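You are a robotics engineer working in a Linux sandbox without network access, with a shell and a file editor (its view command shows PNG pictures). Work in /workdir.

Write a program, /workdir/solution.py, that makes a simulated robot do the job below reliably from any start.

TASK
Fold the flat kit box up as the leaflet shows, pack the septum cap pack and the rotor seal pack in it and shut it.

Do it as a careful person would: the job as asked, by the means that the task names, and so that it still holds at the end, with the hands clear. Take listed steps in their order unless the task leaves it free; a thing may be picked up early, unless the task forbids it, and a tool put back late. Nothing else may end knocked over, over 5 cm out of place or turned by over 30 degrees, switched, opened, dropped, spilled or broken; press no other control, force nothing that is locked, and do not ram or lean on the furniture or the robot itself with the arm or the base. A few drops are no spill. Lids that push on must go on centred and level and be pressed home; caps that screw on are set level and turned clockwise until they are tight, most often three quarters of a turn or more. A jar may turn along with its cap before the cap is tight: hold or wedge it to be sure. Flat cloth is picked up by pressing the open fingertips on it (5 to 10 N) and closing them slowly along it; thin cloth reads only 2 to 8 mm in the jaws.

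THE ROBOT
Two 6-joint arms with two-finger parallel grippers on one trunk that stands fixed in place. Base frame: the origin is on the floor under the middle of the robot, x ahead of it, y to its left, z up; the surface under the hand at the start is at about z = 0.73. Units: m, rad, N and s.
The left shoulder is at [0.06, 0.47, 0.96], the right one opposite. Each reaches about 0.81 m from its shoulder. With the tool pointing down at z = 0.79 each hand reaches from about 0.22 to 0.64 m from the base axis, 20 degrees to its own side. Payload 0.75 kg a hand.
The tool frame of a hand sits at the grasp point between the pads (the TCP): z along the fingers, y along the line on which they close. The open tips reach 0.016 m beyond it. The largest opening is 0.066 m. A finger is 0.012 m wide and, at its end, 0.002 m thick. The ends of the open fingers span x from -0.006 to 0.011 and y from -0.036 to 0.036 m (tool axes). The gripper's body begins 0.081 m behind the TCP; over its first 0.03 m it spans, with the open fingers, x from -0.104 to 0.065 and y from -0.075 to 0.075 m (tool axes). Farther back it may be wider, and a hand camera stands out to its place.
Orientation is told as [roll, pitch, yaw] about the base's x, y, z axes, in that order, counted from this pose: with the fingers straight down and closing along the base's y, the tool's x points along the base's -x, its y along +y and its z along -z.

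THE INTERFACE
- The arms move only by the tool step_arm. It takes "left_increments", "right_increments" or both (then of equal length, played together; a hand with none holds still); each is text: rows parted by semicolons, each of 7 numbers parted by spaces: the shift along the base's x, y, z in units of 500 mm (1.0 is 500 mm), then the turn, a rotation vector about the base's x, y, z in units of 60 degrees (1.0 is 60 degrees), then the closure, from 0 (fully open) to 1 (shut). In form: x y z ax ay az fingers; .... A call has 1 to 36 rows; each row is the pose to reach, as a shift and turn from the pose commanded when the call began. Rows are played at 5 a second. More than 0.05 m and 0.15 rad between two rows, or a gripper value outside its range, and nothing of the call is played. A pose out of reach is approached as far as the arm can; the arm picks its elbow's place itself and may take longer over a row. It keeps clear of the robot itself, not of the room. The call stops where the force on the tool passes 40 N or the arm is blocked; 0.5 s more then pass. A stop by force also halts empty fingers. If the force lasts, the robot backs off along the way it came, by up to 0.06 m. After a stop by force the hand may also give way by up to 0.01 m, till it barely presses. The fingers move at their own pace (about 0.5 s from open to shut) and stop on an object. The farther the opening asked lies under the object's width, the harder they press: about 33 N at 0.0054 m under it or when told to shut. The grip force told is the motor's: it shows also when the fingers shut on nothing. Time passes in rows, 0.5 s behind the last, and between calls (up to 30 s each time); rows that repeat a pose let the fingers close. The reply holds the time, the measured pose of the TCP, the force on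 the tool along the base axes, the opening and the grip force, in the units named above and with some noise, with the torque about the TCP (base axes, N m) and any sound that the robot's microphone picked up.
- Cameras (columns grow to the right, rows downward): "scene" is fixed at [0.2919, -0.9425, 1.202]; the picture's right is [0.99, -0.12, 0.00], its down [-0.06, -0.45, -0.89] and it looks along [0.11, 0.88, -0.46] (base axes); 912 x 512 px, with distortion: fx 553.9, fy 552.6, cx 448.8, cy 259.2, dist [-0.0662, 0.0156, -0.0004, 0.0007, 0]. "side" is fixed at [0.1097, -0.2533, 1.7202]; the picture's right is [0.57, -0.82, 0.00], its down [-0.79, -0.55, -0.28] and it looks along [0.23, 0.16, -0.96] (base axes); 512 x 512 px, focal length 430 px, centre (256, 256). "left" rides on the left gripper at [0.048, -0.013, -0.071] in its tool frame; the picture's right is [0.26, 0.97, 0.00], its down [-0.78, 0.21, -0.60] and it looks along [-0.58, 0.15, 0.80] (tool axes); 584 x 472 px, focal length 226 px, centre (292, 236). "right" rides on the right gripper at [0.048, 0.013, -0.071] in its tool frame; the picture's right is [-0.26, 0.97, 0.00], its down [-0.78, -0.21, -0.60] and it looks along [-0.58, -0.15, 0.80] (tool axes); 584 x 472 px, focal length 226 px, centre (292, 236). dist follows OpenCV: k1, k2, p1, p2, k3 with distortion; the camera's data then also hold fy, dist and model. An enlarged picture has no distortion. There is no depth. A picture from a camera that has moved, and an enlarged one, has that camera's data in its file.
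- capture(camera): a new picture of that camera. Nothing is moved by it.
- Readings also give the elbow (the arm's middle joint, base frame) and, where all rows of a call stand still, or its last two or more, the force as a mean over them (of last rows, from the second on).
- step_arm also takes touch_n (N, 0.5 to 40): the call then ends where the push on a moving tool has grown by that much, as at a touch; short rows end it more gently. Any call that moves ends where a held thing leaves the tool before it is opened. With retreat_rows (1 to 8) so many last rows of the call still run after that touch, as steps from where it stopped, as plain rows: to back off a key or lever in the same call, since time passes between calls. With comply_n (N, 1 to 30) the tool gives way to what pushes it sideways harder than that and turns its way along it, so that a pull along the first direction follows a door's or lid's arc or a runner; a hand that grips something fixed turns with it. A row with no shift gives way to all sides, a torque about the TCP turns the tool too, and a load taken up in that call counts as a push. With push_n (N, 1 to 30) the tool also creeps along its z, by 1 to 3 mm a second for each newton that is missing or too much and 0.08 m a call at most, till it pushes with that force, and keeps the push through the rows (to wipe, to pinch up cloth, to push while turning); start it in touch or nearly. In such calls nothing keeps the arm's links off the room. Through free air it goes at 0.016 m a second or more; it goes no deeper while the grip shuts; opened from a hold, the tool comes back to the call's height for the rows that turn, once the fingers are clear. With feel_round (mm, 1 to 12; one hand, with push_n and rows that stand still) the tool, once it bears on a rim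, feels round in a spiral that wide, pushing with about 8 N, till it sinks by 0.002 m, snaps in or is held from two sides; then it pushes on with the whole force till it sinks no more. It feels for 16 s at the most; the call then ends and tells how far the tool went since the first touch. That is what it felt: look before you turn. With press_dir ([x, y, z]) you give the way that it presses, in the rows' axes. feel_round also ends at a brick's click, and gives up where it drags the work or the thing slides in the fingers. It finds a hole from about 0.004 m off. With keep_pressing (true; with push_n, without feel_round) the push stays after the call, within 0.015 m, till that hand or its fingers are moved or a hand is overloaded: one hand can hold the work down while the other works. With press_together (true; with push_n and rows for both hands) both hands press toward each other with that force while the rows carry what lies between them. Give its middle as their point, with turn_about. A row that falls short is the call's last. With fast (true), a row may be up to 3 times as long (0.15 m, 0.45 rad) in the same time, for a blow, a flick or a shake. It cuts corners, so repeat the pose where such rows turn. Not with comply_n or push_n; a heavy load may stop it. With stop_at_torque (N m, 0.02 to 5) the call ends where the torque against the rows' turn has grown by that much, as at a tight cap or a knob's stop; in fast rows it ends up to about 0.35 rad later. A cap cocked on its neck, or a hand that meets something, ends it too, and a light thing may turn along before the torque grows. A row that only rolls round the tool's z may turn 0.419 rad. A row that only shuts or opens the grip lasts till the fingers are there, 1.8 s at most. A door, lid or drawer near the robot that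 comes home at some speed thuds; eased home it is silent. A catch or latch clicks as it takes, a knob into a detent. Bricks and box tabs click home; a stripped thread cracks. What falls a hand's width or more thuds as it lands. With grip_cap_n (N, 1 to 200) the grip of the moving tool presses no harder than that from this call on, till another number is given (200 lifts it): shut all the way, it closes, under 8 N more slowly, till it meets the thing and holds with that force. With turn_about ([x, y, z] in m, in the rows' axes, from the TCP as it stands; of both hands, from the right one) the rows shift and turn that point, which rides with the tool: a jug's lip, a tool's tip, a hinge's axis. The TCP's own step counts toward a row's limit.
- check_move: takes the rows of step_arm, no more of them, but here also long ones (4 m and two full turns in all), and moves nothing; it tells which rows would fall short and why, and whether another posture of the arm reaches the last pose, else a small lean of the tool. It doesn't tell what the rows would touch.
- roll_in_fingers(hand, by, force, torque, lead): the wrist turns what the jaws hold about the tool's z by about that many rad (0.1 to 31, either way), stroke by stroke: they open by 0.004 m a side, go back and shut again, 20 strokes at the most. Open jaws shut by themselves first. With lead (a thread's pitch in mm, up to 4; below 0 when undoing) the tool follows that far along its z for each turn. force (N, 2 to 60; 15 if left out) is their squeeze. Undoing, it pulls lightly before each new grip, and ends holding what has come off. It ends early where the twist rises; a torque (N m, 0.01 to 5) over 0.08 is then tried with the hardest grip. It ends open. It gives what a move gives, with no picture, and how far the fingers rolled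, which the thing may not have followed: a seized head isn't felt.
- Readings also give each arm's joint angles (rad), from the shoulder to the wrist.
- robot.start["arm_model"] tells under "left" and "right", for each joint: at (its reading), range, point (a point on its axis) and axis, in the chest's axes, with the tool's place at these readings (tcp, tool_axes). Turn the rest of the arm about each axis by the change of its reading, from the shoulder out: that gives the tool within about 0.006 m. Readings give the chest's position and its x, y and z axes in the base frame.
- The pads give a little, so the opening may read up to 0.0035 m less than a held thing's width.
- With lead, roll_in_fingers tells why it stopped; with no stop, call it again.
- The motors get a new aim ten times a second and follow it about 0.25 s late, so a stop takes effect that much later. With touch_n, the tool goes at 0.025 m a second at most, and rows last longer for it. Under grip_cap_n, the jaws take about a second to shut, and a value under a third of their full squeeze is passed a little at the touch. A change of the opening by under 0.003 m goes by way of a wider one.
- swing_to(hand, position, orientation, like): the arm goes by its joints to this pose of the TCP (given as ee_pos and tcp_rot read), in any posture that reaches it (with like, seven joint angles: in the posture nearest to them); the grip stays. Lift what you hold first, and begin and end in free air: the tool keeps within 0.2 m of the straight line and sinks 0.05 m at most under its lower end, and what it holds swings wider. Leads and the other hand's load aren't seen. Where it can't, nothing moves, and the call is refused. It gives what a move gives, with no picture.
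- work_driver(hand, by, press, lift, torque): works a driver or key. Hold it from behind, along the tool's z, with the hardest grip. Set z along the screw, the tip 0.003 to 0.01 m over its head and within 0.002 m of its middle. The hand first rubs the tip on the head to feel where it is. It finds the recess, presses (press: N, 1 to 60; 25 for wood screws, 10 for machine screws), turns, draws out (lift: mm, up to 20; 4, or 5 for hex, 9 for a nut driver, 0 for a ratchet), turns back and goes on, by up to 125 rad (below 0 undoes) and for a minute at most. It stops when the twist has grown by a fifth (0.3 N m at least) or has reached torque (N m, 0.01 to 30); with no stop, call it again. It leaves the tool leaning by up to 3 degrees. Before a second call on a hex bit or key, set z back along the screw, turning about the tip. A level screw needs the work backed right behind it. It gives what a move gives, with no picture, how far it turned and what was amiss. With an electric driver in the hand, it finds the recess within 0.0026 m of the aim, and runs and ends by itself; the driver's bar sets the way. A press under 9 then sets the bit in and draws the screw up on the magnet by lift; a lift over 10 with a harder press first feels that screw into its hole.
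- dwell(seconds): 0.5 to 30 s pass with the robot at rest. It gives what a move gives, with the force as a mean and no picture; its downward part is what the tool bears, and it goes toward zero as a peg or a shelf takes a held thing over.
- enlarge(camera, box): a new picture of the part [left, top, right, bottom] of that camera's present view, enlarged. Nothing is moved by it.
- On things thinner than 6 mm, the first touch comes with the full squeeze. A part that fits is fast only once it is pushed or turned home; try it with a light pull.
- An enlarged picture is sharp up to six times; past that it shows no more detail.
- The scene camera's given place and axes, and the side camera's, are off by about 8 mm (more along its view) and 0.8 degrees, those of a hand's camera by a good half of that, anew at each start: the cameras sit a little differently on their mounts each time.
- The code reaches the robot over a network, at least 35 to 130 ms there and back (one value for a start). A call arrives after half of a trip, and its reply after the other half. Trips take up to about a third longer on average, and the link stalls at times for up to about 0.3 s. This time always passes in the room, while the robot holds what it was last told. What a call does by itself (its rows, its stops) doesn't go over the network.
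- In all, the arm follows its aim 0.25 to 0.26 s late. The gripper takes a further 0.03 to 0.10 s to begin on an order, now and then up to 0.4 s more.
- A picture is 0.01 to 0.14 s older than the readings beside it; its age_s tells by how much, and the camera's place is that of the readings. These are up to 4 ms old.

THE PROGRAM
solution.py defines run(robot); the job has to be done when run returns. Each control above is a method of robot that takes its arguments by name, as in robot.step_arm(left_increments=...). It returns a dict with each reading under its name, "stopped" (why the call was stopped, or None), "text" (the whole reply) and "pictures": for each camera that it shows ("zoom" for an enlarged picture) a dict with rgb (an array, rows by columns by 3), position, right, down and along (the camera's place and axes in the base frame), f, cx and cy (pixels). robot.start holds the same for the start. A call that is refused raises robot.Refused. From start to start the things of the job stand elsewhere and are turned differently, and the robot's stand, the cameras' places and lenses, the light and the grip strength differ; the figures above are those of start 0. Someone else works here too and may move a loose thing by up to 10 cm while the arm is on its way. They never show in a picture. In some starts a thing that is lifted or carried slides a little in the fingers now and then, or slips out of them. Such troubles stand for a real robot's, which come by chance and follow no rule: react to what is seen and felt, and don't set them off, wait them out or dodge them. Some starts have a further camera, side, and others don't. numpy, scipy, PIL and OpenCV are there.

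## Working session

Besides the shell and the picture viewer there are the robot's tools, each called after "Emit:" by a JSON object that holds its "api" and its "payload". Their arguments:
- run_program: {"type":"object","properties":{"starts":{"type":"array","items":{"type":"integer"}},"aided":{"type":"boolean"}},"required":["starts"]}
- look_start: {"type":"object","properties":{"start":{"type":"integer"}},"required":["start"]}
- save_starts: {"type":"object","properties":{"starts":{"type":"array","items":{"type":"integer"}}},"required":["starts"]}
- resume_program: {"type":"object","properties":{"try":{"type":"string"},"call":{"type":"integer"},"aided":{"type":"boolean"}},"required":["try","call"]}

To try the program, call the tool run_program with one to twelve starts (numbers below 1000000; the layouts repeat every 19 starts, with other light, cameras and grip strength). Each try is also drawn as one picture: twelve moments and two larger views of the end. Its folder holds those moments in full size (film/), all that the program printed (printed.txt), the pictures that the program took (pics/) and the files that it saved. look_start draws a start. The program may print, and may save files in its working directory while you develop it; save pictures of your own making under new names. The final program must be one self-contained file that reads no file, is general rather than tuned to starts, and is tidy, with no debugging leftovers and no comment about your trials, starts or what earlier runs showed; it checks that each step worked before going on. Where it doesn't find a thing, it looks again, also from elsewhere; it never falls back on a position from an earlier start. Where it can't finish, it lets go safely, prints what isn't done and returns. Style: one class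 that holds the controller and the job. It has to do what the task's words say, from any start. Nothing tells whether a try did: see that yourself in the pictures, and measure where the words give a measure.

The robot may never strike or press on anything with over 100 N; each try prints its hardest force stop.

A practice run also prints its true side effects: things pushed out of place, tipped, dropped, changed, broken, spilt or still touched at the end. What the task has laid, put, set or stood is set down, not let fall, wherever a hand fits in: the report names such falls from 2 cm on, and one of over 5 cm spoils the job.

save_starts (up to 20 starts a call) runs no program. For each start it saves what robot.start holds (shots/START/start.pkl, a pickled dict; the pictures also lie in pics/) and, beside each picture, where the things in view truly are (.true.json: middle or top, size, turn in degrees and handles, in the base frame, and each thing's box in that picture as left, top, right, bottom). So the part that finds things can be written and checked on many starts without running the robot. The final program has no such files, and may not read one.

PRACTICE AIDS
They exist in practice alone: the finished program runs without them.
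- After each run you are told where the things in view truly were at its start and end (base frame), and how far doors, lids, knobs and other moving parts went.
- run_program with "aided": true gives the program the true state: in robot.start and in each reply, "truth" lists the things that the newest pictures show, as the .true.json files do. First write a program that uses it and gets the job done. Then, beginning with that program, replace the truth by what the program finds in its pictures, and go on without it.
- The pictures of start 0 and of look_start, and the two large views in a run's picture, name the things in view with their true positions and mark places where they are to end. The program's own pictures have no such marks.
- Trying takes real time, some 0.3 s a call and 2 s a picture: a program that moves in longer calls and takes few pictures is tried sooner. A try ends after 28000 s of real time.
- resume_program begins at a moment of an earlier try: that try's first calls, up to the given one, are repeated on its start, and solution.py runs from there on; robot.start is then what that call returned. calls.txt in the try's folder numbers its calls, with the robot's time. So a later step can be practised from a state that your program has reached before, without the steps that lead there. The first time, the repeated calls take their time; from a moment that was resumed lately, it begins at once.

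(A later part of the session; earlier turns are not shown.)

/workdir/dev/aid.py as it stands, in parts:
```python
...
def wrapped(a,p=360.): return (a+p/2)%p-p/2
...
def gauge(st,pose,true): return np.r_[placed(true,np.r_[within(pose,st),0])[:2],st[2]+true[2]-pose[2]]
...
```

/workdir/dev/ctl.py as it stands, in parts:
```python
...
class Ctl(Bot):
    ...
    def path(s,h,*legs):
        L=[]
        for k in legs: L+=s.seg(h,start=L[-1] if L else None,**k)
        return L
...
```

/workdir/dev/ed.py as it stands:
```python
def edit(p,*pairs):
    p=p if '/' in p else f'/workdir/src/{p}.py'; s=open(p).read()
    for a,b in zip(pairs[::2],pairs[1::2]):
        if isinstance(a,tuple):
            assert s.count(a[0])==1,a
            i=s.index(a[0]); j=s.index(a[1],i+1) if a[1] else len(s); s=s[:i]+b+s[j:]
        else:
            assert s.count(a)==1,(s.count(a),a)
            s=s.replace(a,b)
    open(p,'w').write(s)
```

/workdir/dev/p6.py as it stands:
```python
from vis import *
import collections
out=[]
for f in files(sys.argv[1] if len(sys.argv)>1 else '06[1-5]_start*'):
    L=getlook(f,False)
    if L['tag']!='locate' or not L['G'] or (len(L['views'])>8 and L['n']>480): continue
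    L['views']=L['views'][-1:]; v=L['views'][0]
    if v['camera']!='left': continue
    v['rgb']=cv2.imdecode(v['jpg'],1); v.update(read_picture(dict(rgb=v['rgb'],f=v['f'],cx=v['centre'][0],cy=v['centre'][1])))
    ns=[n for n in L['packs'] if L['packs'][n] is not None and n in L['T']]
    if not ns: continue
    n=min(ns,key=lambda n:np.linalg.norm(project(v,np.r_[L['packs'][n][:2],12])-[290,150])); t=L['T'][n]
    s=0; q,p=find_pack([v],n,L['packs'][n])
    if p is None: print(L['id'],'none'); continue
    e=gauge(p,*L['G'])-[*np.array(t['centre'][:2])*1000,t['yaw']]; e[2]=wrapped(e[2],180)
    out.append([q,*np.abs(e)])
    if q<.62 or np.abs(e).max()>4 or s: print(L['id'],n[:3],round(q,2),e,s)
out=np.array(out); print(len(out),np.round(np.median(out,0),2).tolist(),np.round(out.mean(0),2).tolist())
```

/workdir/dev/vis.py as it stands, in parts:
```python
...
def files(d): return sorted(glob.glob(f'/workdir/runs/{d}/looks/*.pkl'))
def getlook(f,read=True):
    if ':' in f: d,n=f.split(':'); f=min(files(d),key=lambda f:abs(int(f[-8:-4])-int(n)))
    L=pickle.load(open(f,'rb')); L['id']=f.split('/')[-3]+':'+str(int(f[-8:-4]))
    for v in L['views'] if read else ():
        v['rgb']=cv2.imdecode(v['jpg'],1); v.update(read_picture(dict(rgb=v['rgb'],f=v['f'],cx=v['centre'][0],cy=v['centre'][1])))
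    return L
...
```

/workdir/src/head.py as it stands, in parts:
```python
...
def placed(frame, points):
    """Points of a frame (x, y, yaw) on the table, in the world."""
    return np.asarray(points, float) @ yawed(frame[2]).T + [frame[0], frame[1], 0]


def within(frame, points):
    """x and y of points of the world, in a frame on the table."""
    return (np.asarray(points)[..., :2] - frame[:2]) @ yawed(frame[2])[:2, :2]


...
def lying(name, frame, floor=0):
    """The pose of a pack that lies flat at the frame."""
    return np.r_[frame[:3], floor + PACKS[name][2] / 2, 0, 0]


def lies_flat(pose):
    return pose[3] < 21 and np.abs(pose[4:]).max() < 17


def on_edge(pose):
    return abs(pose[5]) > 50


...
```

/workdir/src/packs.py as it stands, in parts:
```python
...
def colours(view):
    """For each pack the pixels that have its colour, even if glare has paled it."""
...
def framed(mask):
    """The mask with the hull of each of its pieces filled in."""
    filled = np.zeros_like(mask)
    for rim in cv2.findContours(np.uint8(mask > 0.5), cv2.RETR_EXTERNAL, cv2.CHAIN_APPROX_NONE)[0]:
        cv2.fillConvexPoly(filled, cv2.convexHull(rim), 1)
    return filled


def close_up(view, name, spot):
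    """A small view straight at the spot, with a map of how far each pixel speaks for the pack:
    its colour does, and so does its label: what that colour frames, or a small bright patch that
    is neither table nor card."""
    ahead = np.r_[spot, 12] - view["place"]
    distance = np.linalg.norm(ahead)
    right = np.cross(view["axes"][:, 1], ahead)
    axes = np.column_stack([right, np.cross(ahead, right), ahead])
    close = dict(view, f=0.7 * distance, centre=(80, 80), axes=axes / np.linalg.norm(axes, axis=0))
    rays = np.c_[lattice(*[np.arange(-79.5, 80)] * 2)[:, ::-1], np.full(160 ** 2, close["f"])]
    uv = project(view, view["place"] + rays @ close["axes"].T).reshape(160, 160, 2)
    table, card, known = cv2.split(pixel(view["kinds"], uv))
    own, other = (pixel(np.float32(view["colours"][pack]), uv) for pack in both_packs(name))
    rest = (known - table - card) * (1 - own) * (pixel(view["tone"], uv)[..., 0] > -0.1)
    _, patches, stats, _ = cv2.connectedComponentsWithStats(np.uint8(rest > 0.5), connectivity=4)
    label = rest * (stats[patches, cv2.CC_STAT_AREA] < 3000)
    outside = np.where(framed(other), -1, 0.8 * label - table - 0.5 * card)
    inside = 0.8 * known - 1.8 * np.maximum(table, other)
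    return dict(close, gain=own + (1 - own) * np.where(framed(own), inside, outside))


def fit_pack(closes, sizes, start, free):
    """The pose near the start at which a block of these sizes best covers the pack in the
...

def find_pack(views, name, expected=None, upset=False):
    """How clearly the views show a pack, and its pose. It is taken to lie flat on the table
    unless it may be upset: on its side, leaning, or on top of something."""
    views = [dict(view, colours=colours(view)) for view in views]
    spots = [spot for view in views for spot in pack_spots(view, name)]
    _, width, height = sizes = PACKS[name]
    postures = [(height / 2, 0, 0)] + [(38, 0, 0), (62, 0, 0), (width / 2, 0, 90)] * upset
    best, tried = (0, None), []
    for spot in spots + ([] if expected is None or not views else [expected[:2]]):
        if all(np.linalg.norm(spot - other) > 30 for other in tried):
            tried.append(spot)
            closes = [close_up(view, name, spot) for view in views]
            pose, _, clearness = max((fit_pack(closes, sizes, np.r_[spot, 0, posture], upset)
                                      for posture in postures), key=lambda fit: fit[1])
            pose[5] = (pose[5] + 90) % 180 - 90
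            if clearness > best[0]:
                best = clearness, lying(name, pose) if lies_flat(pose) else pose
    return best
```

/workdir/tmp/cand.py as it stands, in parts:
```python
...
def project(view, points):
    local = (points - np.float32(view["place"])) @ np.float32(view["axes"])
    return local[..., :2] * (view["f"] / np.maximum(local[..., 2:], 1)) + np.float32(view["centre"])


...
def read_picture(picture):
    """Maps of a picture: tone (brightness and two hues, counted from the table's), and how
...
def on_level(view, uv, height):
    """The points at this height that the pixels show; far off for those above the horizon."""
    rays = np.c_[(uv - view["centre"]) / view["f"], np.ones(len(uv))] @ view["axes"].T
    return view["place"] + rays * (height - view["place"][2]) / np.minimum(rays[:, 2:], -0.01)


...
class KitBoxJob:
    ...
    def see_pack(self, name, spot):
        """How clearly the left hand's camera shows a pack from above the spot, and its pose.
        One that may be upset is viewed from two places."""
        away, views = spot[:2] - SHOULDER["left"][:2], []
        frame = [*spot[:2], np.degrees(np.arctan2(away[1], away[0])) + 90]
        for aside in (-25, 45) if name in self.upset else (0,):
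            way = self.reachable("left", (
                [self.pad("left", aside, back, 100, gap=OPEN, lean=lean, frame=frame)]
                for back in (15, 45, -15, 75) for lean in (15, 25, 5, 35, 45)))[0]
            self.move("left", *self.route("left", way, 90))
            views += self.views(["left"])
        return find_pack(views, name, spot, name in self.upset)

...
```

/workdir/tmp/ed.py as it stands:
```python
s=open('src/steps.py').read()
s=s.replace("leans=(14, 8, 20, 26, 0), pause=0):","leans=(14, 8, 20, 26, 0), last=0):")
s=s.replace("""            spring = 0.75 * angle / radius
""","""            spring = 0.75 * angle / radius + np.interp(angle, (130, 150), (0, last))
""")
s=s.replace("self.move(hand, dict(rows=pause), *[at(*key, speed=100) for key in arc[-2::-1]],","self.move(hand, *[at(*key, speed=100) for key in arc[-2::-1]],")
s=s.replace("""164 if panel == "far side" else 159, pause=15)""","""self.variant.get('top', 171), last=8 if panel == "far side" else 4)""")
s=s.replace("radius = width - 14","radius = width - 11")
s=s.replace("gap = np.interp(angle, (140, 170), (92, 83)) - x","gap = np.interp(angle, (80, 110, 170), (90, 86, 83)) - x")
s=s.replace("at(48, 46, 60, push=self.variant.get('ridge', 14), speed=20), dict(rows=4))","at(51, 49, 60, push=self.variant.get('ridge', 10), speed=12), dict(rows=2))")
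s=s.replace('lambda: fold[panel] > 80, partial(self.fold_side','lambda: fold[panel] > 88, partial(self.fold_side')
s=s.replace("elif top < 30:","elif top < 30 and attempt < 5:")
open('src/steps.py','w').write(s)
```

```bash
cd /workdir; python - <<'E'
import sys; sys.path.insert(0,'dev')
from ed import edit
edit('packs',
'''def close_up(view, name, spot):
    """A small view straight at the spot, with a map of how far each pixel speaks for the pack:
    its colour does, and so does its label: what that colour frames, or a small bright patch that
    is neither table nor card."""
''','''def behind_walls(view, uv, box):
    """Which pixels would show the box's floor if its walls weren't in the way."""
    rim, floor = ((np.abs(within(box, on_level(view, uv, z))) < [79, 63]).all(1) for z in (50, 0))
    return floor & ~rim


def close_up(view, name, spot, box):
    """A small view straight at the spot, with a map of how far each pixel speaks for the pack:
    its colour does, and so does its label: what that colour frames, or a small bright patch that
    is neither table nor card. The walls of the box, if given, may hide it."""
''',
'''    return dict(close, gain=own + (1 - own) * np.where(framed(own), inside, outside))
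''','''    gain = own + (1 - own) * np.where(framed(own), inside, outside)
    if box is not None:
        gain[behind_walls(view, uv.reshape(-1, 2), box).reshape(gain.shape) & (gain < 0)] = 0
    return dict(close, gain=gain)
''',
'def find_pack(views, name, expected=None, upset=False):','def find_pack(views, name, expected=None, upset=False, box=None):',
'close_up(view, name, spot) for','close_up(view, name, spot, box) for')
edit('looks','''        return find_pack(views, name, spot, name in self.upset)''','''        return find_pack(views, name, spot, name in self.upset, self.box if self.folded else None)''')
E
cat > dev/p9.py <<'E'
from vis import *
seen=set()
for f in files(sys.argv[1]):
    L=getlook(f,False)
    if L['tag']!='locate' or L['n']<380: continue
    vs=[v for v in L['views'] if v['camera']=='left']; v=vs[-1]
    ns=[n for n in L['packs'] if L['packs'][n] is not None and n in L['T']]
    if not ns or len(vs)<2: continue
    n=min(ns,key=lambda n:np.linalg.norm(project(v,np.r_[L['packs'][n][:2],12])-[290,150])); t=L['T'][n]
    z=t['centre'][2]*1000-730; box=L['state'][:3]
    if 'flat kit box' in L['T']: 
        b=gauge(np.r_[np.array(L['T']['flat kit box']['centre'][:2])*1000,0],*L['G'][::-1])
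        if np.hypot(*(b-box)[:2])>8: continue
    w=within(box,L['packs'][n]); key=(L['id'][:12],n,round(z/4),round(w[0]/12),round(w[1]/12))
    if key in seen or np.abs(w).max()>130: continue
    seen.add(key); vs=vs[-2:]
    for v in vs: v['rgb']=cv2.imdecode(v['jpg'],1); v.update(read_picture(dict(rgb=v['rgb'],f=v['f'],cx=v['centre'][0],cy=v['centre'][1])))
    q,p=find_pack(vs,n,L['packs'][n],True,box)
    V=[dict(v,colours=colours(v)) for v in vs]; C=[close_up(v,n,p[:2],box) for v in V]
    fl=fit_pack(C,PACKS[n],lying(n,p,3*(np.abs(w)<[82,70]).all()),False); fr=fit_pack(C,PACKS[n],p,True)
    e=gauge(p,*L['G'])-[*np.array(t['centre'][:2])*1000,t['yaw']]; e[2]=wrapped(e[2],180)
    flat=z<17 and t['tilt']%180==0; I=lambda a:','.join(str(int(round(x))) for x in a)
    print(L['id'][9:12],n[:3],I(w),f"z{z:.0f} t{t['tilt']} q{q:.2f} r{fr[1]/fl[1]:.2f}",I(e),'|',I(p[3:]),'' if flat==lies_flat(p) else 'WRONG',flush=True)
E
cd dev; (OMP_NUM_THREADS=1 timeout 560 python p9.py '068_start*' > ../tmp/p9a.txt 2>&1 &  OMP_NUM_THREADS=1 timeout 560 python p9.py '069_start*' > ../tmp/p9b.txt 2>&1; wait); cat ../tmp/p9a.txt ../tmp/p9b.txt | awk '{printf "%-62s%s",$0,(NR%2?"":"\n")}'
```

```text
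132 sep 49,28 z39 t36 q0.89 r1.25 0,0,2 | 38,36,3             132 sep 36,-20 z15 t0 q0.74 r1.02 3,3,0 | 20,-3,-19 WRONG     
133 rot 129,34 z11 t0 q0.81 r1.28 10,0,0 | 11,-1,-26 WRONG    133 rot 36,-3 z38 t0 q0.84 r1.33 1,0,0 | 38,-1,3              
134 sep 105,47 z37 t57 q0.96 r1.45 0,1,0 | 38,14,-57          134 sep 105,43 z33 t65 q0.95 r1.46 -2,1,1 | 34,10,-65         
134 sep 111,36 z12 t0 q0.80 r1.01 0,1,0 | 12,0,0              134 sep 123,41 z12 t0 q0.82 r1.00 -1,1,1 | 12,0,0             
134 sep 113,59 z12 t0 q0.84 r1.00 -1,0,0 | 12,0,0             135 sep 32,2 z15 t180 q0.88 r1.10 3,1,1 | 24,3,-32 WRONG      
135 rot -32,-1 z14 t180 q0.87 r1.00 3,-2,-1 | 11,0,0          136 sep 75,104 z39 t41 q0.90 r1.45 1,0,-1 | 40,-42,0          
136 rot 64,5 z38 t42 q0.73 r1.40 -2,0,0 | 40,2,-47            136 rot 57,6 z38 t42 q0.75 r1.37 -1,1,-2 | 39,3,-46           
137 rot 55,97 z39 t46 q0.87 r1.36 0,1,0 | 38,-33,-38          137 rot 51,102 z21 t90 q0.89 r1.60 1,0,1 | 20,1,89            
137 rot 68,127 z11 t180 q0.95 r1.00 0,1,0 | 11,0,0            138 sep 29,0 z15 t0 q0.48 r-0.49 41,-26,9 | -24,-14,-61 WRONG 
139 sep 50,15 z15 t0 q0.74 r1.00 -4,0,6 | 26,19,9 WRONG       140 sep 30,-2 z15 t0 q0.80 r1.00 0,1,0 | 12,0,0               
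140 sep 34,-7 z15 t0 q0.73 r1.00 1,1,-1 | 12,0,0              141 sep 36,14 z15 t0 q0.78 r1.00 0,1,0 | 12,0,0               
141 sep 38,3 z15 t0 q0.79 r1.00 1,0,0 | 12,0,0                141 sep 29,-4 z15 t0 q0.46 r-1.09 13,-59,31 | 2,46,13 WRONG   
142 sep 50,27 z39 t35 q0.86 r1.25 0,1,2 | 39,-34,-6           142 sep 33,-6 z15 t0 q0.83 r1.00 1,0,-1 | 12,0,0              
142 sep 11,2 z15 t0 q0.75 r1.00 1,0,-1 | 12,0,0               142 sep 40,-15 z15 t0 q0.74 r1.00 3,0,1 | 12,0,0              
142 rot -62,10 z14 t180 q0.91 r1.01 1,0,-1 | 11,0,0           142 sep 44,-23 z15 t0 q0.80 r1.00 2,0,0 | 12,0,0              
143 sep 55,41 z44 t46 q0.88 r1.47 -2,1,0 | 43,-46,0           143 rot 33,2 z38 t0 q0.77 r1.37 -2,1,0 | 39,-2,4              
144 sep -28,37 z41 t45 q0.90 r1.20 0,0,0 | 37,21,45           144 sep -28,27 z27 t90 q0.78 r1.37 -1,0,0 | 25,0,87           
145 sep 32,1 z15 t180 q0.80 r1.17 6,4,4 | 26,-2,-34 WRONG     145 sep 43,-9 z15 t180 q0.73 r1.23 5,9,6 | 32,0,-43 WRONG     
145 rot -9,10 z24 t90 q0.73 r1.50 7,-1,0 | 26,-2,-68          145 sep 39,-9 z15 t180 q0.83 r1.07 0,4,-2 | 30,-1,-29 WRONG   
145 sep 65,-12 z15 t180 q0.88 r1.04 1,2,-2 | 24,-3,-28 WRONG  145 sep 48,4 z15 t180 q0.86 r1.06 2,2,-3 | 24,-2,-27 WRONG    
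145 rot -23,10 z24 t90 q0.75 r1.22 8,-2,0 | 28,-1,-69         145 rot -62,13 z14 t180 q0.92 r1.02 2,-5,2 | 11,0,0           
146 sep 8,111 z12 t0 q0.86 r1.01 1,1,0 | 12,0,0               146 rot 73,102 z21 t90 q0.83 r1.97 1,-1,1 | 20,0,88           
148 sep 50,35 z41 t41 q0.87 r1.37 0,0,1 | 41,40,3             148 rot 20,26 z50 t18 q0.85 r1.53 0,1,-1 | 50,-16,-7          
149 sep 58,53 z63 t2 q0.83 r1.74 -1,1,1 | 63,2,3              149 sep 30,0 z15 t0 q0.79 r1.07 2,1,3 | 22,0,-26 WRONG        
149 sep 30,0 z15 t0 q0.77 r1.09 -1,1,3 | 27,2,-28 WRONG       151 sep 37,13 z15 t0 q0.75 r1.00 1,-1,0 | 12,0,0              
151 sep 44,13 z15 t0 q0.76 r1.01 1,0,-1 | 21,8,1 WRONG        
```

```bash
cd /workdir; python - <<'E'
import sys; sys.path.insert(0,'dev')
from ed import edit
edit('packs',
'''    postures = [(height / 2, 0, 0)] + [(38, 0, 0), (62, 0, 0), (width / 2, 0, 90)] * upset
''','''    postures = [(height / 2, 0, 0)] + [(36, 0, 0), (62, 0, 0), (width / 2, 0, 90)] * upset
''',
'''            pose, _, clearness = max((fit_pack(closes, sizes, np.r_[spot, 0, posture], upset)
                                      for posture in postures), key=lambda fit: fit[1])
''','''            fits = [fit_pack(closes, sizes, np.r_[spot, 0, posture], free=i > 0)
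                    for i, posture in enumerate(postures)]
            pose, _, clearness = max(fits, key=lambda fit: fit[1] * (1 + 0.15 * lies_flat(fit[0])))
''')
edit('steps',
'''            goal = placed(self.box, [min(PACK_PLACE[name], 0), 0, 0])
''','''            goal = placed(self.box, [0 if PACK_PLACE[name] > 0 else -45, 0, 0])
''',
'''        if on_edge(pose):
            toward = across * (across @ toward)
''','''        if on_edge(pose):
            toward = across * np.sign(across @ toward)
            top, radial = top + 5 * toward, pose[2] + 180 * (cos(pose[2] - radial) < 0)
''','part * shift, gap=10,','part * shift, gap=0,',
'for self.tries in range(10):','for self.tries in range(12):')
E
sed -e 's/s=0; q,p=find_pack(\[v\],n,L\[.packs.\]\[n\])/s=0; box=L["state"][:3]; inb=(np.abs(within(box,L["packs"][n]))<[82,70]).all() and L["n"]>380\n    if not inb: continue\n    q,p=find_pack([v],n,L["packs"][n],False,box if len(sys.argv)>2 else None)/' dev/p6.py > dev/p10.py
cd dev; (OMP_NUM_THREADS=1 timeout 280 python p10.py '06[1-5]_start*' > ../tmp/a.txt 2>&1 &  OMP_NUM_THREADS=1 timeout 280 python p10.py '06[1-5]_start*' 1 > ../tmp/b.txt 2>&1; wait); tail -n 8 ../tmp/a.txt; echo; tail -n 8 ../tmp/b.txt;  (OMP_NUM_THREADS=1 timeout 280 python p9.py '068_start*' > ../tmp/p9a.txt 2>&1 &  OMP_NUM_THREADS=1 timeout 280 python p9.py '069_start*' > ../tmp/p9b.txt 2>&1; wait); cat ../tmp/p9a.txt ../tmp/p9b.txt | wc -l; cat ../tmp/p9a.txt ../tmp/p9b.txt | grep WRONG
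```

```text
064_start62:501 rot 0.82 [ 4.8 -2.2  0.7] 0
064_start63:483 rot 0.71 [ 4.2 -3.6 -2.8] 0
064_start64:503 rot 0.81 [ 4.8 -1.6  0.6] 0
064_start65:569 rot 0.75 [ 6.3 -2.2 -0.9] 0
064_start66:446 rot 0.77 [ 4.9 -2.8 -0.8] 0
065_start69:510 rot 0.77 [ 4.5 -2.5 -1.6] 0
065_start79:469 rot 0.64 [ 5.1 -3.3  0.1] 0
39 [0.79, 3.05, 1.58, 0.74] [0.78, 3.21, 1.62, 0.77]

064_start62:501 rot 0.82 [ 4.8 -2.2  0.7] 0
064_start63:483 rot 0.71 [ 4.2 -3.6 -2.8] 0
064_start64:503 rot 0.81 [ 4.8 -1.6  0.6] 0
064_start65:569 rot 0.75 [ 6.3 -2.2 -0.9] 0
064_start66:446 rot 0.77 [ 4.9 -2.8 -0.8] 0
065_start69:510 rot 0.77 [ 4.5 -2.5 -1.6] 0
065_start79:469 rot 0.64 [ 5.1 -3.3  0.1] 0
39 [0.79, 3.05, 1.58, 0.74] [0.78, 3.21, 1.62, 0.77]
51
133 rot 129,34 z11 t0 q0.82 r1.23 10,1,0 | 10,-3,-24 WRONG
138 sep 29,0 z15 t0 q0.48 r-0.49 41,-26,9 | -24,-14,-61 WRONG
141 sep 29,-4 z15 t0 q0.47 r-4.69 16,-60,30 | -2,46,10 WRONG
145 sep 32,1 z15 t180 q0.80 r1.17 6,4,4 | 26,-2,-34 WRONG
145 sep 43,-9 z15 t180 q0.65 r1.22 7,9,4 | 32,-3,-35 WRONG
```

```bash
cd /workdir; cat src/{head,sight,packs,arms,looks,steps}.py > tmp/cand.py; python dev/lint.py tmp/cand.py | grep -v "unused local"; cp -r src old/src_070
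```

```text
unused set()
missing attrs set() unused {'__init__', 'do'} clash set()
long lines [] 1861
```

Emit:
{"api": "run_program", "payload": {"starts": [152,154,155,156,161,164], "aided": true}}

```text
start 152: the program ran to its end; ended at 1319 s after 616 calls; force stops 3, the hardest at 40 N; side effects: none; picture: runs/070_start152/film.png
truly, at the start (base frame, m): flat kit box middle [0.369, -0.204, 0.731], turned 166.0 degrees; septum cap pack middle [0.296, 0.16, 0.742], turned -82.0 degrees; flat kit box inside top [0.368, -0.206, 0.733], turned 166.0 degrees; rotor seal pack middle [0.469, 0.042, 0.741], turned -121.0 degrees; flat kit box left lid wing middle [0.415, -0.411, 0.731], turned to 0.0 degrees (shut 90.0, open 0.0); flat kit box left back ear middle [0.448, -0.322, 0.731], turned to 0.0 degrees (shut 90.0, open 0.0); flat kit box lid middle [0.323, -0.385, 0.731], turned to -0.0 degrees (shut 90.0, open 0.0); flat kit box inner wall middle [0.405, -0.059, 0.731], turned to 0.0 degrees (shut 90.0, open 0.0); flat kit box back wall middle [0.345, -0.297, 0.731], turned to -0.0 degrees (shut 90.0, open 0.0); flat kit box right front ear middle [0.29, -0.084, 0.731], turned to -0.0 degrees (shut 90.0, open 0.0); flat kit box wall top middle [0.399, -0.085, 0.731], turned to -0.0 degrees (shut 90.0, open 0.0); flat kit box left side middle [0.471, -0.23, 0.731], turned to -0.0 degrees (shut 90.0, open 0.0); flat kit box lid flap middle [0.302, -0.468, 0.731], turned to 0.0 degrees (shut 90.0, open 0.0); leaflet middle [0.682, -0.242, 0.863], turned -85.0 degrees; flat kit box front wall middle [0.392, -0.112, 0.731], turned to -0.0 degrees (shut 90.0, open 0.0); flat kit box right lid wing middle [0.23, -0.365, 0.731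], turned to 0.0 degrees (shut 90.0, open 0.0)
truly, at the end (base frame, m): flat kit box middle [0.374, 0.056, 0.731], turned -177.0 degrees; septum cap pack middle [0.417, 0.038, 0.745], turned -91.0 degrees; flat kit box inside top [0.375, 0.054, 0.733], turned -177.0 degrees; rotor seal pack middle [0.343, 0.057, 0.744], turned 93.0 degrees; flat kit box wall top middle [0.371, 0.124, 0.78], turned to 88.8 degrees (shut 90.0, open 0.0); flat kit box right front ear middle [0.319, 0.122, 0.756], turned to 89.6 degrees (shut 90.0, open 0.0); flat kit box front wall middle [0.371, 0.128, 0.756], turned to 89.4 degrees (shut 90.0, open 0.0); flat kit box inner wall middle [0.371, 0.12, 0.756], turned to 90.4 degrees (shut 90.0, open 0.0); flat kit box lid flap middle [0.372, 0.116, 0.758], turned to 86.2 degrees (shut 90.0, open 0.0); flat kit box left front ear middle [0.423, 0.127, 0.756], turned to 89.6 degrees (shut 90.0, open 0.0); flat kit box lid middle [0.375, 0.049, 0.778], turned to 93.4 degrees (shut 90.0, open 0.0); flat kit box right lid wing middle [0.298, 0.048, 0.76], turned to 89.9 degrees (shut 90.0, open 0.0); flat kit box right side middle [0.293, 0.052, 0.756], turned to 89.6 degrees (shut 90.0, open 0.0); flat kit box left lid wing middle [0.45, 0.055, 0.76], turned to 95.4 degrees (shut 90.0, open 0.0); flat kit box left side middle [0.456, 0.06, 0.756], turned to 89.9 degrees (shut 90.0, open 0.0); flat kit box right back ear middle [0.323, -0.015, 0.756], turned to 89.4 degrees (shut 90.0, open 0.0)
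truly, parts that move: flat kit box left lid wing turns from 90 (shut) to 0 (open) degrees: 0 at the start, 0 to 172 on the way, 95.4 at the end; flat kit box left back ear turns from 90 (shut) to 0 (open) degrees: 0 at the start, -78.9 to 172 on the way, 89.4 at the end; flat kit box lid turns from 90 (shut) to 0 (open) degrees: -0 at the start, -0.2 to 93.5 on the way, 93.4 at the end; flat kit box inner wall turns from 90 (shut) to 0 (open) degrees: 0 at the start, 0 to 133.3 on the way, 90.4 at the end; flat kit box back wall turns from 90 (shut) to 0 (open) degrees: -0 at the start, -1 to 90.5 on the way, 87.4 at the end; flat kit box right front ear turns from 90 (shut) to 0 (open) degrees: -0 at the start, -78.8 to 171 on the way, 89.6 at the end; flat kit box wall top turns from 90 (shut) to 0 (open) degrees: -0 at the start, -0.1 to 91.5 on the way, 88.8 at the end; flat kit box left side turns from 90 (shut) to 0 (open) degrees: -0 at the start, -0 to 161.7 on the way, 89.9 at the end
Interrupted: stopped in row 5 (right hand): the force on the tool passed its limit at 40 N (the readings are from after the stop); the commanded pose is now the measured one
Interrupted: stopped in row 4 (right hand): the force on the tool passed its limit at 40 N (the readings are from after the stop); the commanded pose is now the measured one
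Interrupted: stopped in row 11 (left hand): the force on the tool passed its limit at 40 N (the readings are from after the stop); the commanded pose is now the measured one
The box is folded, packed and shut.

start 154: the program ran to its end; ended at 1273 s after 633 calls; force stops 1, the hardest at 40 N; side effects: none; picture: runs/070_start154/film.png
truly, at the start (base frame, m): flat kit box middle [0.344, -0.124, 0.731], turned -174.0 degrees; septum cap pack middle [0.287, 0.228, 0.742], turned -24.0 degrees; flat kit box inside top [0.344, -0.126, 0.733], turned -174.0 degrees; rotor seal pack middle [0.401, 0.102, 0.741], turned 4.0 degrees; flat kit box left side middle [0.449, -0.114, 0.731], turned to -0.0 degrees (shut 90.0, open 0.0); flat kit box back wall middle [0.353, -0.22, 0.731], turned to -0.0 degrees (shut 90.0, open 0.0); flat kit box left back ear middle [0.458, -0.208, 0.731], turned to 0.0 degrees (shut 90.0, open 0.0); flat kit box front wall middle [0.334, -0.029, 0.731], turned to -0.0 degrees (shut 90.0, open 0.0); flat kit box left front ear middle [0.439, -0.017, 0.731], turned to -0.0 degrees (shut 90.0, open 0.0); flat kit box right side middle [0.239, -0.135, 0.731], turned to -0.0 degrees (shut 90.0, open 0.0); flat kit box right back ear middle [0.248, -0.23, 0.731], turned to 0.0 degrees (shut 90.0, open 0.0); flat kit box lid middle [0.363, -0.31, 0.731], turned to 0.0 degrees (shut 90.0, open 0.0); flat kit box wall top middle [0.331, -0.002, 0.731], turned to -0.0 degrees (shut 90.0, open 0.0); flat kit box left lid wing middle [0.458, -0.303, 0.731], turned to 0.0 degrees (shut 90.0, open 0.0); flat kit box inner wall middle [0.328, 0.025, 0.731], turned to 0.0 degrees (shut 90.0, open 0.0); leaflet middle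 [0.646, -0.232, 0.863], turned -81.0 degrees
truly, at the end (base frame, m): flat kit box middle [0.393, 0.039, 0.731], turned 179.0 degrees; septum cap pack middle [0.426, 0.035, 0.745], turned 88.0 degrees; flat kit box inside top [0.393, 0.037, 0.733], turned 179.0 degrees; rotor seal pack middle [0.359, 0.032, 0.744], turned -92.0 degrees; flat kit box wall top middle [0.395, 0.108, 0.78], turned to 89.2 degrees (shut 90.0, open 0.0); flat kit box right front ear middle [0.343, 0.109, 0.756], turned to 89.6 degrees (shut 90.0, open 0.0); flat kit box front wall middle [0.395, 0.111, 0.756], turned to 89.4 degrees (shut 90.0, open 0.0); flat kit box inner wall middle [0.395, 0.104, 0.756], turned to 90.0 degrees (shut 90.0, open 0.0); flat kit box lid flap middle [0.395, 0.099, 0.756], turned to 85.5 degrees (shut 90.0, open 0.0); flat kit box left front ear middle [0.447, 0.106, 0.756], turned to 89.6 degrees (shut 90.0, open 0.0); flat kit box right side middle [0.312, 0.041, 0.756], turned to 89.7 degrees (shut 90.0, open 0.0); flat kit box right lid wing middle [0.316, 0.036, 0.759], turned to 90.5 degrees (shut 90.0, open 0.0); flat kit box lid middle [0.393, 0.032, 0.777], turned to 94.1 degrees (shut 90.0, open 0.0); flat kit box right back ear middle [0.337, -0.028, 0.756], turned to 89.4 degrees (shut 90.0, open 0.0); flat kit box back wall middle [0.392, -0.033, 0.756], turned to 87.5 degrees (shut 90.0, open 0.0); leaflet middle [0.646, -0.232, 0.863], turned -81.0 degrees
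truly, parts that move: flat kit box left side turns from 90 (shut) to 0 (open) degrees: -0 at the start, -0 to 161.7 on the way, 89.7 at the end; flat kit box back wall turns from 90 (shut) to 0 (open) degrees: -0 at the start, -0.9 to 90.5 on the way, 87.5 at the end; flat kit box left back ear turns from 90 (shut) to 0 (open) degrees: 0 at the start, -78.8 to 172 on the way, 89.9 at the end; flat kit box front wall turns from 90 (shut) to 0 (open) degrees: -0 at the start, -0.3 to 91.1 on the way, 89.4 at the end; flat kit box left front ear turns from 90 (shut) to 0 (open) degrees: -0 at the start, -78.9 to 169.9 on the way, 89.6 at the end; flat kit box right side turns from 90 (shut) to 0 (open) degrees: -0 at the start, -0 to 161.5 on the way, 89.7 at the end; flat kit box right back ear turns from 90 (shut) to 0 (open) degrees: 0 at the start, -78.9 to 165.6 on the way, 89.4 at the end; flat kit box lid turns from 90 (shut) to 0 (open) degrees: 0 at the start, -0.3 to 94.1 on the way, 94.1 at the end
Interrupted: stopped in row 27 (right hand): the force on the tool passed its limit at 40 N (the readings are from after the stop); the commanded pose is now the measured one
Interrupted: out of reach
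The box is folded, packed and shut.

start 155: the program ran to its end; ended at 1218 s after 573 calls; force stops 1, the hardest at 40 N; side effects: none; picture: runs/070_start155/film.png
truly, at the start (base frame, m): flat kit box middle [0.435, -0.11, 0.731], turned -158.0 degrees; septum cap pack middle [0.421, 0.172, 0.742], turned -133.0 degrees; flat kit box inside top [0.436, -0.112, 0.733], turned -158.0 degrees; rotor seal pack middle [0.609, 0.12, 0.741], turned -55.0 degrees; flat kit box right side middle [0.338, -0.15, 0.731], turned to -0.0 degrees (shut 90.0, open 0.0); flat kit box right back ear middle [0.374, -0.238, 0.731], turned to 0.0 degrees (shut 90.0, open 0.0); flat kit box right front ear middle [0.301, -0.059, 0.731], turned to -0.0 degrees (shut 90.0, open 0.0); flat kit box front wall middle [0.399, -0.021, 0.731], turned to -0.0 degrees (shut 90.0, open 0.0); flat kit box back wall middle [0.471, -0.199, 0.731], turned to -0.0 degrees (shut 90.0, open 0.0); flat kit box wall top middle [0.389, 0.004, 0.731], turned to -0.0 degrees (shut 90.0, open 0.0); flat kit box right lid wing middle [0.419, -0.321, 0.731], turned to 0.0 degrees (shut 90.0, open 0.0); flat kit box inner wall middle [0.379, 0.029, 0.731], turned to 0.0 degrees (shut 90.0, open 0.0); flat kit box lid middle [0.506, -0.283, 0.731], turned to -0.0 degrees (shut 90.0, open 0.0); flat kit box left side middle [0.533, -0.07, 0.731], turned to -0.0 degrees (shut 90.0, open 0.0); flat kit box left back ear middle [0.569, -0.158, 0.731], turned to 0.0 degrees (shut 90.0, open 0.0); flat kit box left front ear middle [0.497, 0.02, 0.731], turned to -0.0 degrees (shut 90.0, open 0.0)
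truly, at the end (base frame, m): flat kit box middle [0.388, 0.045, 0.731], turned 179.0 degrees; septum cap pack middle [0.422, 0.044, 0.745], turned 90.0 degrees; flat kit box inside top [0.388, 0.043, 0.733], turned 179.0 degrees; rotor seal pack middle [0.356, 0.044, 0.744], turned -90.0 degrees; flat kit box wall top middle [0.39, 0.113, 0.78], turned to 87.2 degrees (shut 90.0, open 0.0); flat kit box right front ear middle [0.338, 0.114, 0.756], turned to 89.6 degrees (shut 90.0, open 0.0); flat kit box front wall middle [0.39, 0.116, 0.756], turned to 89.4 degrees (shut 90.0, open 0.0); flat kit box inner wall middle [0.39, 0.109, 0.756], turned to 91.9 degrees (shut 90.0, open 0.0); flat kit box lid flap middle [0.39, 0.105, 0.753], turned to 84.9 degrees (shut 90.0, open 0.0); flat kit box left front ear middle [0.442, 0.112, 0.756], turned to 89.6 degrees (shut 90.0, open 0.0); flat kit box lid middle [0.388, 0.038, 0.776], turned to 94.9 degrees (shut 90.0, open 0.0); flat kit box right side middle [0.307, 0.047, 0.756], turned to 89.7 degrees (shut 90.0, open 0.0); flat kit box right lid wing middle [0.311, 0.042, 0.758], turned to 90.1 degrees (shut 90.0, open 0.0); flat kit box back wall middle [0.387, -0.028, 0.756], turned to 88.0 degrees (shut 90.0, open 0.0); flat kit box right back ear middle [0.332, -0.022, 0.756], turned to 90.1 degrees (shut 90.0, open 0.0); flat kit box left lid wing middle [0.464, 0.038, 0.758], turned to 94.8 degrees (shut 90.0, open 0.0)
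truly, parts that move: flat kit box right side turns from 90 (shut) to 0 (open) degrees: -0 at the start, -0 to 160.9 on the way, 89.7 at the end; flat kit box right back ear turns from 90 (shut) to 0 (open) degrees: 0 at the start, -78.4 to 170.5 on the way, 90.1 at the end; flat kit box right front ear turns from 90 (shut) to 0 (open) degrees: -0 at the start, -78.4 to 172 on the way, 89.6 at the end; flat kit box front wall turns from 90 (shut) to 0 (open) degrees: -0 at the start, -0.3 to 90.8 on the way, 89.4 at the end; flat kit box back wall turns from 90 (shut) to 0 (open) degrees: -0 at the start, -0.9 to 90.6 on the way, 88 at the end; flat kit box wall top turns from 90 (shut) to 0 (open) degrees: -0 at the start, -0.3 to 88.8 on the way, 87.2 at the end; flat kit box right lid wing turns from 90 (shut) to 0 (open) degrees: 0 at the start, 0 to 172 on the way, 90.1 at the end; flat kit box inner wall turns from 90 (shut) to 0 (open) degrees: 0 at the start, 0 to 124.4 on the way, 91.9 at the end
Interrupted: stopped in row 12 (left hand): the force on the tool passed its limit at 40 N (the readings are from after the stop); the commanded pose is now the measured one
The box is folded, packed and shut.

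start 156: the program ran to its end; ended at 1307 s after 646 calls; force stops 0; side effects: none; picture: runs/070_start156/film.png
truly, at the start (base frame, m): flat kit box middle [0.373, -0.091, 0.731], turned -164.0 degrees; septum cap pack middle [0.349, 0.176, 0.742], turned -64.0 degrees; flat kit box inside top [0.374, -0.093, 0.733], turned -164.0 degrees; rotor seal pack middle [0.469, 0.15, 0.741], turned 113.0 degrees; flat kit box inner wall middle [0.331, 0.053, 0.731], turned to 0.0 degrees (shut 90.0, open 0.0); flat kit box wall top middle [0.339, 0.027, 0.731], turned to -0.0 degrees (shut 90.0, open 0.0); flat kit box left front ear middle [0.447, 0.032, 0.731], turned to -0.0 degrees (shut 90.0, open 0.0); flat kit box right side middle [0.272, -0.121, 0.731], turned to -0.0 degrees (shut 90.0, open 0.0); flat kit box right front ear middle [0.245, -0.027, 0.731], turned to -0.0 degrees (shut 90.0, open 0.0); flat kit box front wall middle [0.346, 0.001, 0.731], turned to -0.0 degrees (shut 90.0, open 0.0); flat kit box right back ear middle [0.298, -0.212, 0.731], turned to 0.0 degrees (shut 90.0, open 0.0); flat kit box back wall middle [0.4, -0.183, 0.731], turned to -0.0 degrees (shut 90.0, open 0.0); flat kit box left side middle [0.475, -0.062, 0.731], turned to -0.0 degrees (shut 90.0, open 0.0); flat kit box right lid wing middle [0.335, -0.3, 0.731], turned to 0.0 degrees (shut 90.0, open 0.0); flat kit box left back ear middle [0.501, -0.153, 0.731], turned to 0.0 degrees (shut 90.0, open 0.0); flat kit box lid middle [0.425, -0.27, 0.731], turned to 0.0 degrees (shut 90.0, open 0.0)
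truly, at the end (base frame, m): flat kit box middle [0.387, 0.039, 0.731], turned 178.0 degrees; septum cap pack middle [0.421, 0.038, 0.745], turned -94.0 degrees; flat kit box inside top [0.387, 0.037, 0.733], turned 178.0 degrees; rotor seal pack middle [0.355, 0.039, 0.744], turned 88.0 degrees; flat kit box wall top middle [0.389, 0.107, 0.78], turned to 85.6 degrees (shut 90.0, open 0.0); flat kit box right front ear middle [0.337, 0.109, 0.756], turned to 89.6 degrees (shut 90.0, open 0.0); flat kit box front wall middle [0.389, 0.111, 0.756], turned to 89.4 degrees (shut 90.0, open 0.0); flat kit box inner wall middle [0.389, 0.103, 0.756], turned to 93.5 degrees (shut 90.0, open 0.0); flat kit box lid flap middle [0.389, 0.099, 0.753], turned to 84.8 degrees (shut 90.0, open 0.0); flat kit box left front ear middle [0.441, 0.106, 0.756], turned to 89.6 degrees (shut 90.0, open 0.0); flat kit box lid middle [0.387, 0.032, 0.776], turned to 95.0 degrees (shut 90.0, open 0.0); flat kit box right side middle [0.306, 0.041, 0.756], turned to 89.7 degrees (shut 90.0, open 0.0); flat kit box right lid wing middle [0.31, 0.036, 0.758], turned to 90.8 degrees (shut 90.0, open 0.0); flat kit box back wall middle [0.385, -0.034, 0.756], turned to 87.8 degrees (shut 90.0, open 0.0); flat kit box right back ear middle [0.331, -0.028, 0.756], turned to 89.9 degrees (shut 90.0, open 0.0); flat kit box left back ear middle [0.44, -0.031, 0.756], turned to 89.4 degrees (shut 90.0, open 0.0)
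truly, parts that move: flat kit box inner wall turns from 90 (shut) to 0 (open) degrees: 0 at the start, 0 to 124.5 on the way, 93.5 at the end; flat kit box wall top turns from 90 (shut) to 0 (open) degrees: -0 at the start, -0.3 to 90.1 on the way, 85.6 at the end; flat kit box left front ear turns from 90 (shut) to 0 (open) degrees: -0 at the start, -78.9 to 171.2 on the way, 89.6 at the end; flat kit box right side turns from 90 (shut) to 0 (open) degrees: -0 at the start, -0 to 160.3 on the way, 89.7 at the end; flat kit box right front ear turns from 90 (shut) to 0 (open) degrees: -0 at the start, -76 to 171.3 on the way, 89.6 at the end; flat kit box front wall turns from 90 (shut) to 0 (open) degrees: -0 at the start, -0.3 to 90.8 on the way, 89.4 at the end; flat kit box right back ear turns from 90 (shut) to 0 (open) degrees: 0 at the start, -76 to 170.8 on the way, 89.9 at the end; flat kit box back wall turns from 90 (shut) to 0 (open) degrees: -0 at the start, -0.9 to 90.5 on the way, 87.8 at the end
The box is folded, packed and shut.

start 161: the program ran to its end; ended at 1229 s after 585 calls; force stops 2, the hardest at 43 N; side effects: none; picture: runs/070_start161/film.png
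truly, at the start (base frame, m): flat kit box middle [0.457, -0.093, 0.731], turned 169.0 degrees; septum cap pack middle [0.358, 0.098, 0.742], turned -7.0 degrees; flat kit box inside top [0.457, -0.094, 0.733], turned 169.0 degrees; rotor seal pack middle [0.581, 0.123, 0.741], turned 123.0 degrees; flat kit box right side middle [0.354, -0.072, 0.731], turned to -0.0 degrees (shut 90.0, open 0.0); flat kit box right back ear middle [0.335, -0.165, 0.731], turned to 0.0 degrees (shut 90.0, open 0.0); flat kit box right front ear middle [0.373, 0.024, 0.731], turned to -0.0 degrees (shut 90.0, open 0.0); flat kit box back wall middle [0.438, -0.187, 0.731], turned to -0.0 degrees (shut 90.0, open 0.0); flat kit box inner wall middle [0.487, 0.055, 0.731], turned to 0.0 degrees (shut 90.0, open 0.0); flat kit box right lid wing middle [0.327, -0.259, 0.731], turned to 0.0 degrees (shut 90.0, open 0.0); flat kit box wall top middle [0.482, 0.028, 0.731], turned to -0.0 degrees (shut 90.0, open 0.0); flat kit box front wall middle [0.476, 0.001, 0.731], turned to -0.0 degrees (shut 90.0, open 0.0); flat kit box lid middle [0.421, -0.275, 0.731], turned to -0.0 degrees (shut 90.0, open 0.0); flat kit box left side middle [0.561, -0.113, 0.731], turned to -0.0 degrees (shut 90.0, open 0.0); flat kit box left back ear middle [0.542, -0.207, 0.731], turned to 0.0 degrees (shut 90.0, open 0.0); flat kit box left front ear middle [0.58, -0.018, 0.731], turned to -0.0 degrees (shut 90.0, open 0.0)
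truly, at the end (base frame, m): flat kit box middle [0.388, 0.054, 0.731], turned 180.0 degrees; septum cap pack middle [0.42, 0.052, 0.745], turned 89.0 degrees; flat kit box inside top [0.388, 0.052, 0.733], turned 180.0 degrees; rotor seal pack middle [0.354, 0.054, 0.744], turned 90.0 degrees; flat kit box wall top middle [0.389, 0.122, 0.78], turned to 89.7 degrees (shut 90.0, open 0.0); flat kit box right front ear middle [0.336, 0.122, 0.756], turned to 89.6 degrees (shut 90.0, open 0.0); flat kit box front wall middle [0.389, 0.126, 0.756], turned to 89.4 degrees (shut 90.0, open 0.0); flat kit box inner wall middle [0.388, 0.118, 0.756], turned to 89.5 degrees (shut 90.0, open 0.0); flat kit box lid flap middle [0.388, 0.114, 0.757], turned to 85.9 degrees (shut 90.0, open 0.0); flat kit box left front ear middle [0.441, 0.122, 0.756], turned to 89.6 degrees (shut 90.0, open 0.0); flat kit box lid middle [0.388, 0.047, 0.778], turned to 93.8 degrees (shut 90.0, open 0.0); flat kit box right side middle [0.307, 0.054, 0.756], turned to 89.6 degrees (shut 90.0, open 0.0); flat kit box right lid wing middle [0.311, 0.049, 0.76], turned to 89.7 degrees (shut 90.0, open 0.0); flat kit box left lid wing middle [0.464, 0.049, 0.76], turned to 95.5 degrees (shut 90.0, open 0.0); flat kit box right back ear middle [0.334, -0.015, 0.756], turned to 89.4 degrees (shut 90.0, open 0.0); flat kit box left side middle [0.47, 0.053, 0.756], turned to 89.7 degrees (shut 90.0, open 0.0)
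truly, parts that move: flat kit box right side turns from 90 (shut) to 0 (open) degrees: -0 at the start, -0 to 161.2 on the way, 89.6 at the end; flat kit box right back ear turns from 90 (shut) to 0 (open) degrees: 0 at the start, -78.9 to 168 on the way, 89.4 at the end; flat kit box right front ear turns from 90 (shut) to 0 (open) degrees: -0 at the start, -78.9 to 172 on the way, 89.6 at the end; flat kit box back wall turns from 90 (shut) to 0 (open) degrees: -0 at the start, -0.9 to 90.6 on the way, 87.6 at the end; flat kit box inner wall turns from 90 (shut) to 0 (open) degrees: 0 at the start, 0 to 128.5 on the way, 89.5 at the end; flat kit box right lid wing turns from 90 (shut) to 0 (open) degrees: 0 at the start, 0 to 172 on the way, 89.7 at the end; flat kit box wall top turns from 90 (shut) to 0 (open) degrees: -0 at the start, -0.8 to 91.8 on the way, 89.7 at the end; flat kit box front wall turns from 90 (shut) to 0 (open) degrees: -0 at the start, -0.3 to 90.8 on the way, 89.4 at the end
Interrupted: stopped in row 2 (right hand): the force on the tool passed its limit at 43 N (the readings are from after the stop); the commanded pose is now the measured one
Interrupted: stopped in row 2 (right hand): the force on the tool passed its limit at 42 N (the readings are from after the stop); the commanded pose is now the measured one
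The box is folded, packed and shut.

start 164: the program ran to its end; ended at 1169 s after 567 calls; force stops 2, the hardest at 47 N; side effects: none; picture: runs/070_start164/film.png
truly, at the start (base frame, m): flat kit box middle [0.377, -0.137, 0.731], turned -176.0 degrees; septum cap pack middle [0.311, 0.181, 0.742], turned -87.0 degrees; flat kit box inside top [0.377, -0.139, 0.733], turned -176.0 degrees; rotor seal pack middle [0.507, 0.129, 0.741], turned -42.0 degrees; flat kit box back wall middle [0.384, -0.232, 0.731], turned to -0.0 degrees (shut 90.0, open 0.0); flat kit box right side middle [0.272, -0.145, 0.731], turned to -0.0 degrees (shut 90.0, open 0.0); flat kit box right back ear middle [0.279, -0.24, 0.731], turned to 0.0 degrees (shut 90.0, open 0.0); flat kit box left side middle [0.482, -0.129, 0.731], turned to -0.0 degrees (shut 90.0, open 0.0); flat kit box left back ear middle [0.489, -0.224, 0.731], turned to 0.0 degrees (shut 90.0, open 0.0); flat kit box front wall middle [0.37, -0.041, 0.731], turned to -0.0 degrees (shut 90.0, open 0.0); flat kit box lid middle [0.391, -0.323, 0.731], turned to -0.0 degrees (shut 90.0, open 0.0); flat kit box inner wall middle [0.366, 0.013, 0.731], turned to 0.0 degrees (shut 90.0, open 0.0); flat kit box wall top middle [0.368, -0.014, 0.731], turned to -0.0 degrees (shut 90.0, open 0.0); flat kit box right lid wing middle [0.296, -0.333, 0.731], turned to 0.0 degrees (shut 90.0, open 0.0); flat kit box left lid wing middle [0.486, -0.319, 0.731], turned to 0.0 degrees (shut 90.0, open 0.0); flat kit box right front ear middle [0.265, -0.047, 0.731], turned to -0.0 degrees (shut 90.0, open 0.0)
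truly, at the end (base frame, m): flat kit box middle [0.397, 0.054, 0.731], turned -180.0 degrees; septum cap pack middle [0.434, 0.058, 0.745], turned -92.0 degrees; flat kit box inside top [0.397, 0.053, 0.733], turned -180.0 degrees; rotor seal pack middle [0.366, 0.051, 0.744], turned -90.0 degrees; flat kit box wall top middle [0.396, 0.123, 0.78], turned to 87.8 degrees (shut 90.0, open 0.0); flat kit box right front ear middle [0.344, 0.123, 0.756], turned to 89.6 degrees (shut 90.0, open 0.0); flat kit box front wall middle [0.396, 0.126, 0.756], turned to 89.4 degrees (shut 90.0, open 0.0); flat kit box inner wall middle [0.396, 0.119, 0.756], turned to 91.3 degrees (shut 90.0, open 0.0); flat kit box lid flap middle [0.396, 0.114, 0.756], turned to 85.4 degrees (shut 90.0, open 0.0); flat kit box left front ear middle [0.449, 0.123, 0.756], turned to 89.6 degrees (shut 90.0, open 0.0); flat kit box lid middle [0.397, 0.047, 0.777], turned to 94.3 degrees (shut 90.0, open 0.0); flat kit box right side middle [0.315, 0.054, 0.756], turned to 89.7 degrees (shut 90.0, open 0.0); flat kit box right lid wing middle [0.32, 0.049, 0.759], turned to 90.1 degrees (shut 90.0, open 0.0); flat kit box left lid wing middle [0.472, 0.05, 0.759], turned to 94.9 degrees (shut 90.0, open 0.0); flat kit box left side middle [0.478, 0.054, 0.756], turned to 89.6 degrees (shut 90.0, open 0.0); flat kit box right back ear middle [0.342, -0.014, 0.756], turned to 90.1 degrees (shut 90.0, open 0.0)
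truly, parts that move: flat kit box back wall turns from 90 (shut) to 0 (open) degrees: -0 at the start, -0.7 to 90.5 on the way, 87.5 at the end; flat kit box right side turns from 90 (shut) to 0 (open) degrees: -0 at the start, -0 to 160.7 on the way, 89.7 at the end; flat kit box right back ear turns from 90 (shut) to 0 (open) degrees: 0 at the start, -77.1 to 171.3 on the way, 90.1 at the end; flat kit box left side turns from 90 (shut) to 0 (open) degrees: -0 at the start, -0 to 161.1 on the way, 89.6 at the end; flat kit box left back ear turns from 90 (shut) to 0 (open) degrees: 0 at the start, -78.8 to 172 on the way, 90.1 at the end; flat kit box front wall turns from 90 (shut) to 0 (open) degrees: -0 at the start, -0.2 to 91 on the way, 89.4 at the end; flat kit box lid turns from 90 (shut) to 0 (open) degrees: -0 at the start, -0.3 to 94.3 on the way, 94.3 at the end; flat kit box inner wall turns from 90 (shut) to 0 (open) degrees: 0 at the start, 0 to 104.9 on the way, 91.3 at the end
Interrupted: stopped in row 13 (right hand): the force on the tool passed its limit at 40 N (the readings are from after the stop); the commanded pose is now the measured one
Interrupted: stopped in row 4 (left hand): the force on the tool passed its limit at 47 N (the readings are from after the stop); the commanded pose is now the measured one
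The box is folded, packed and shut.
```

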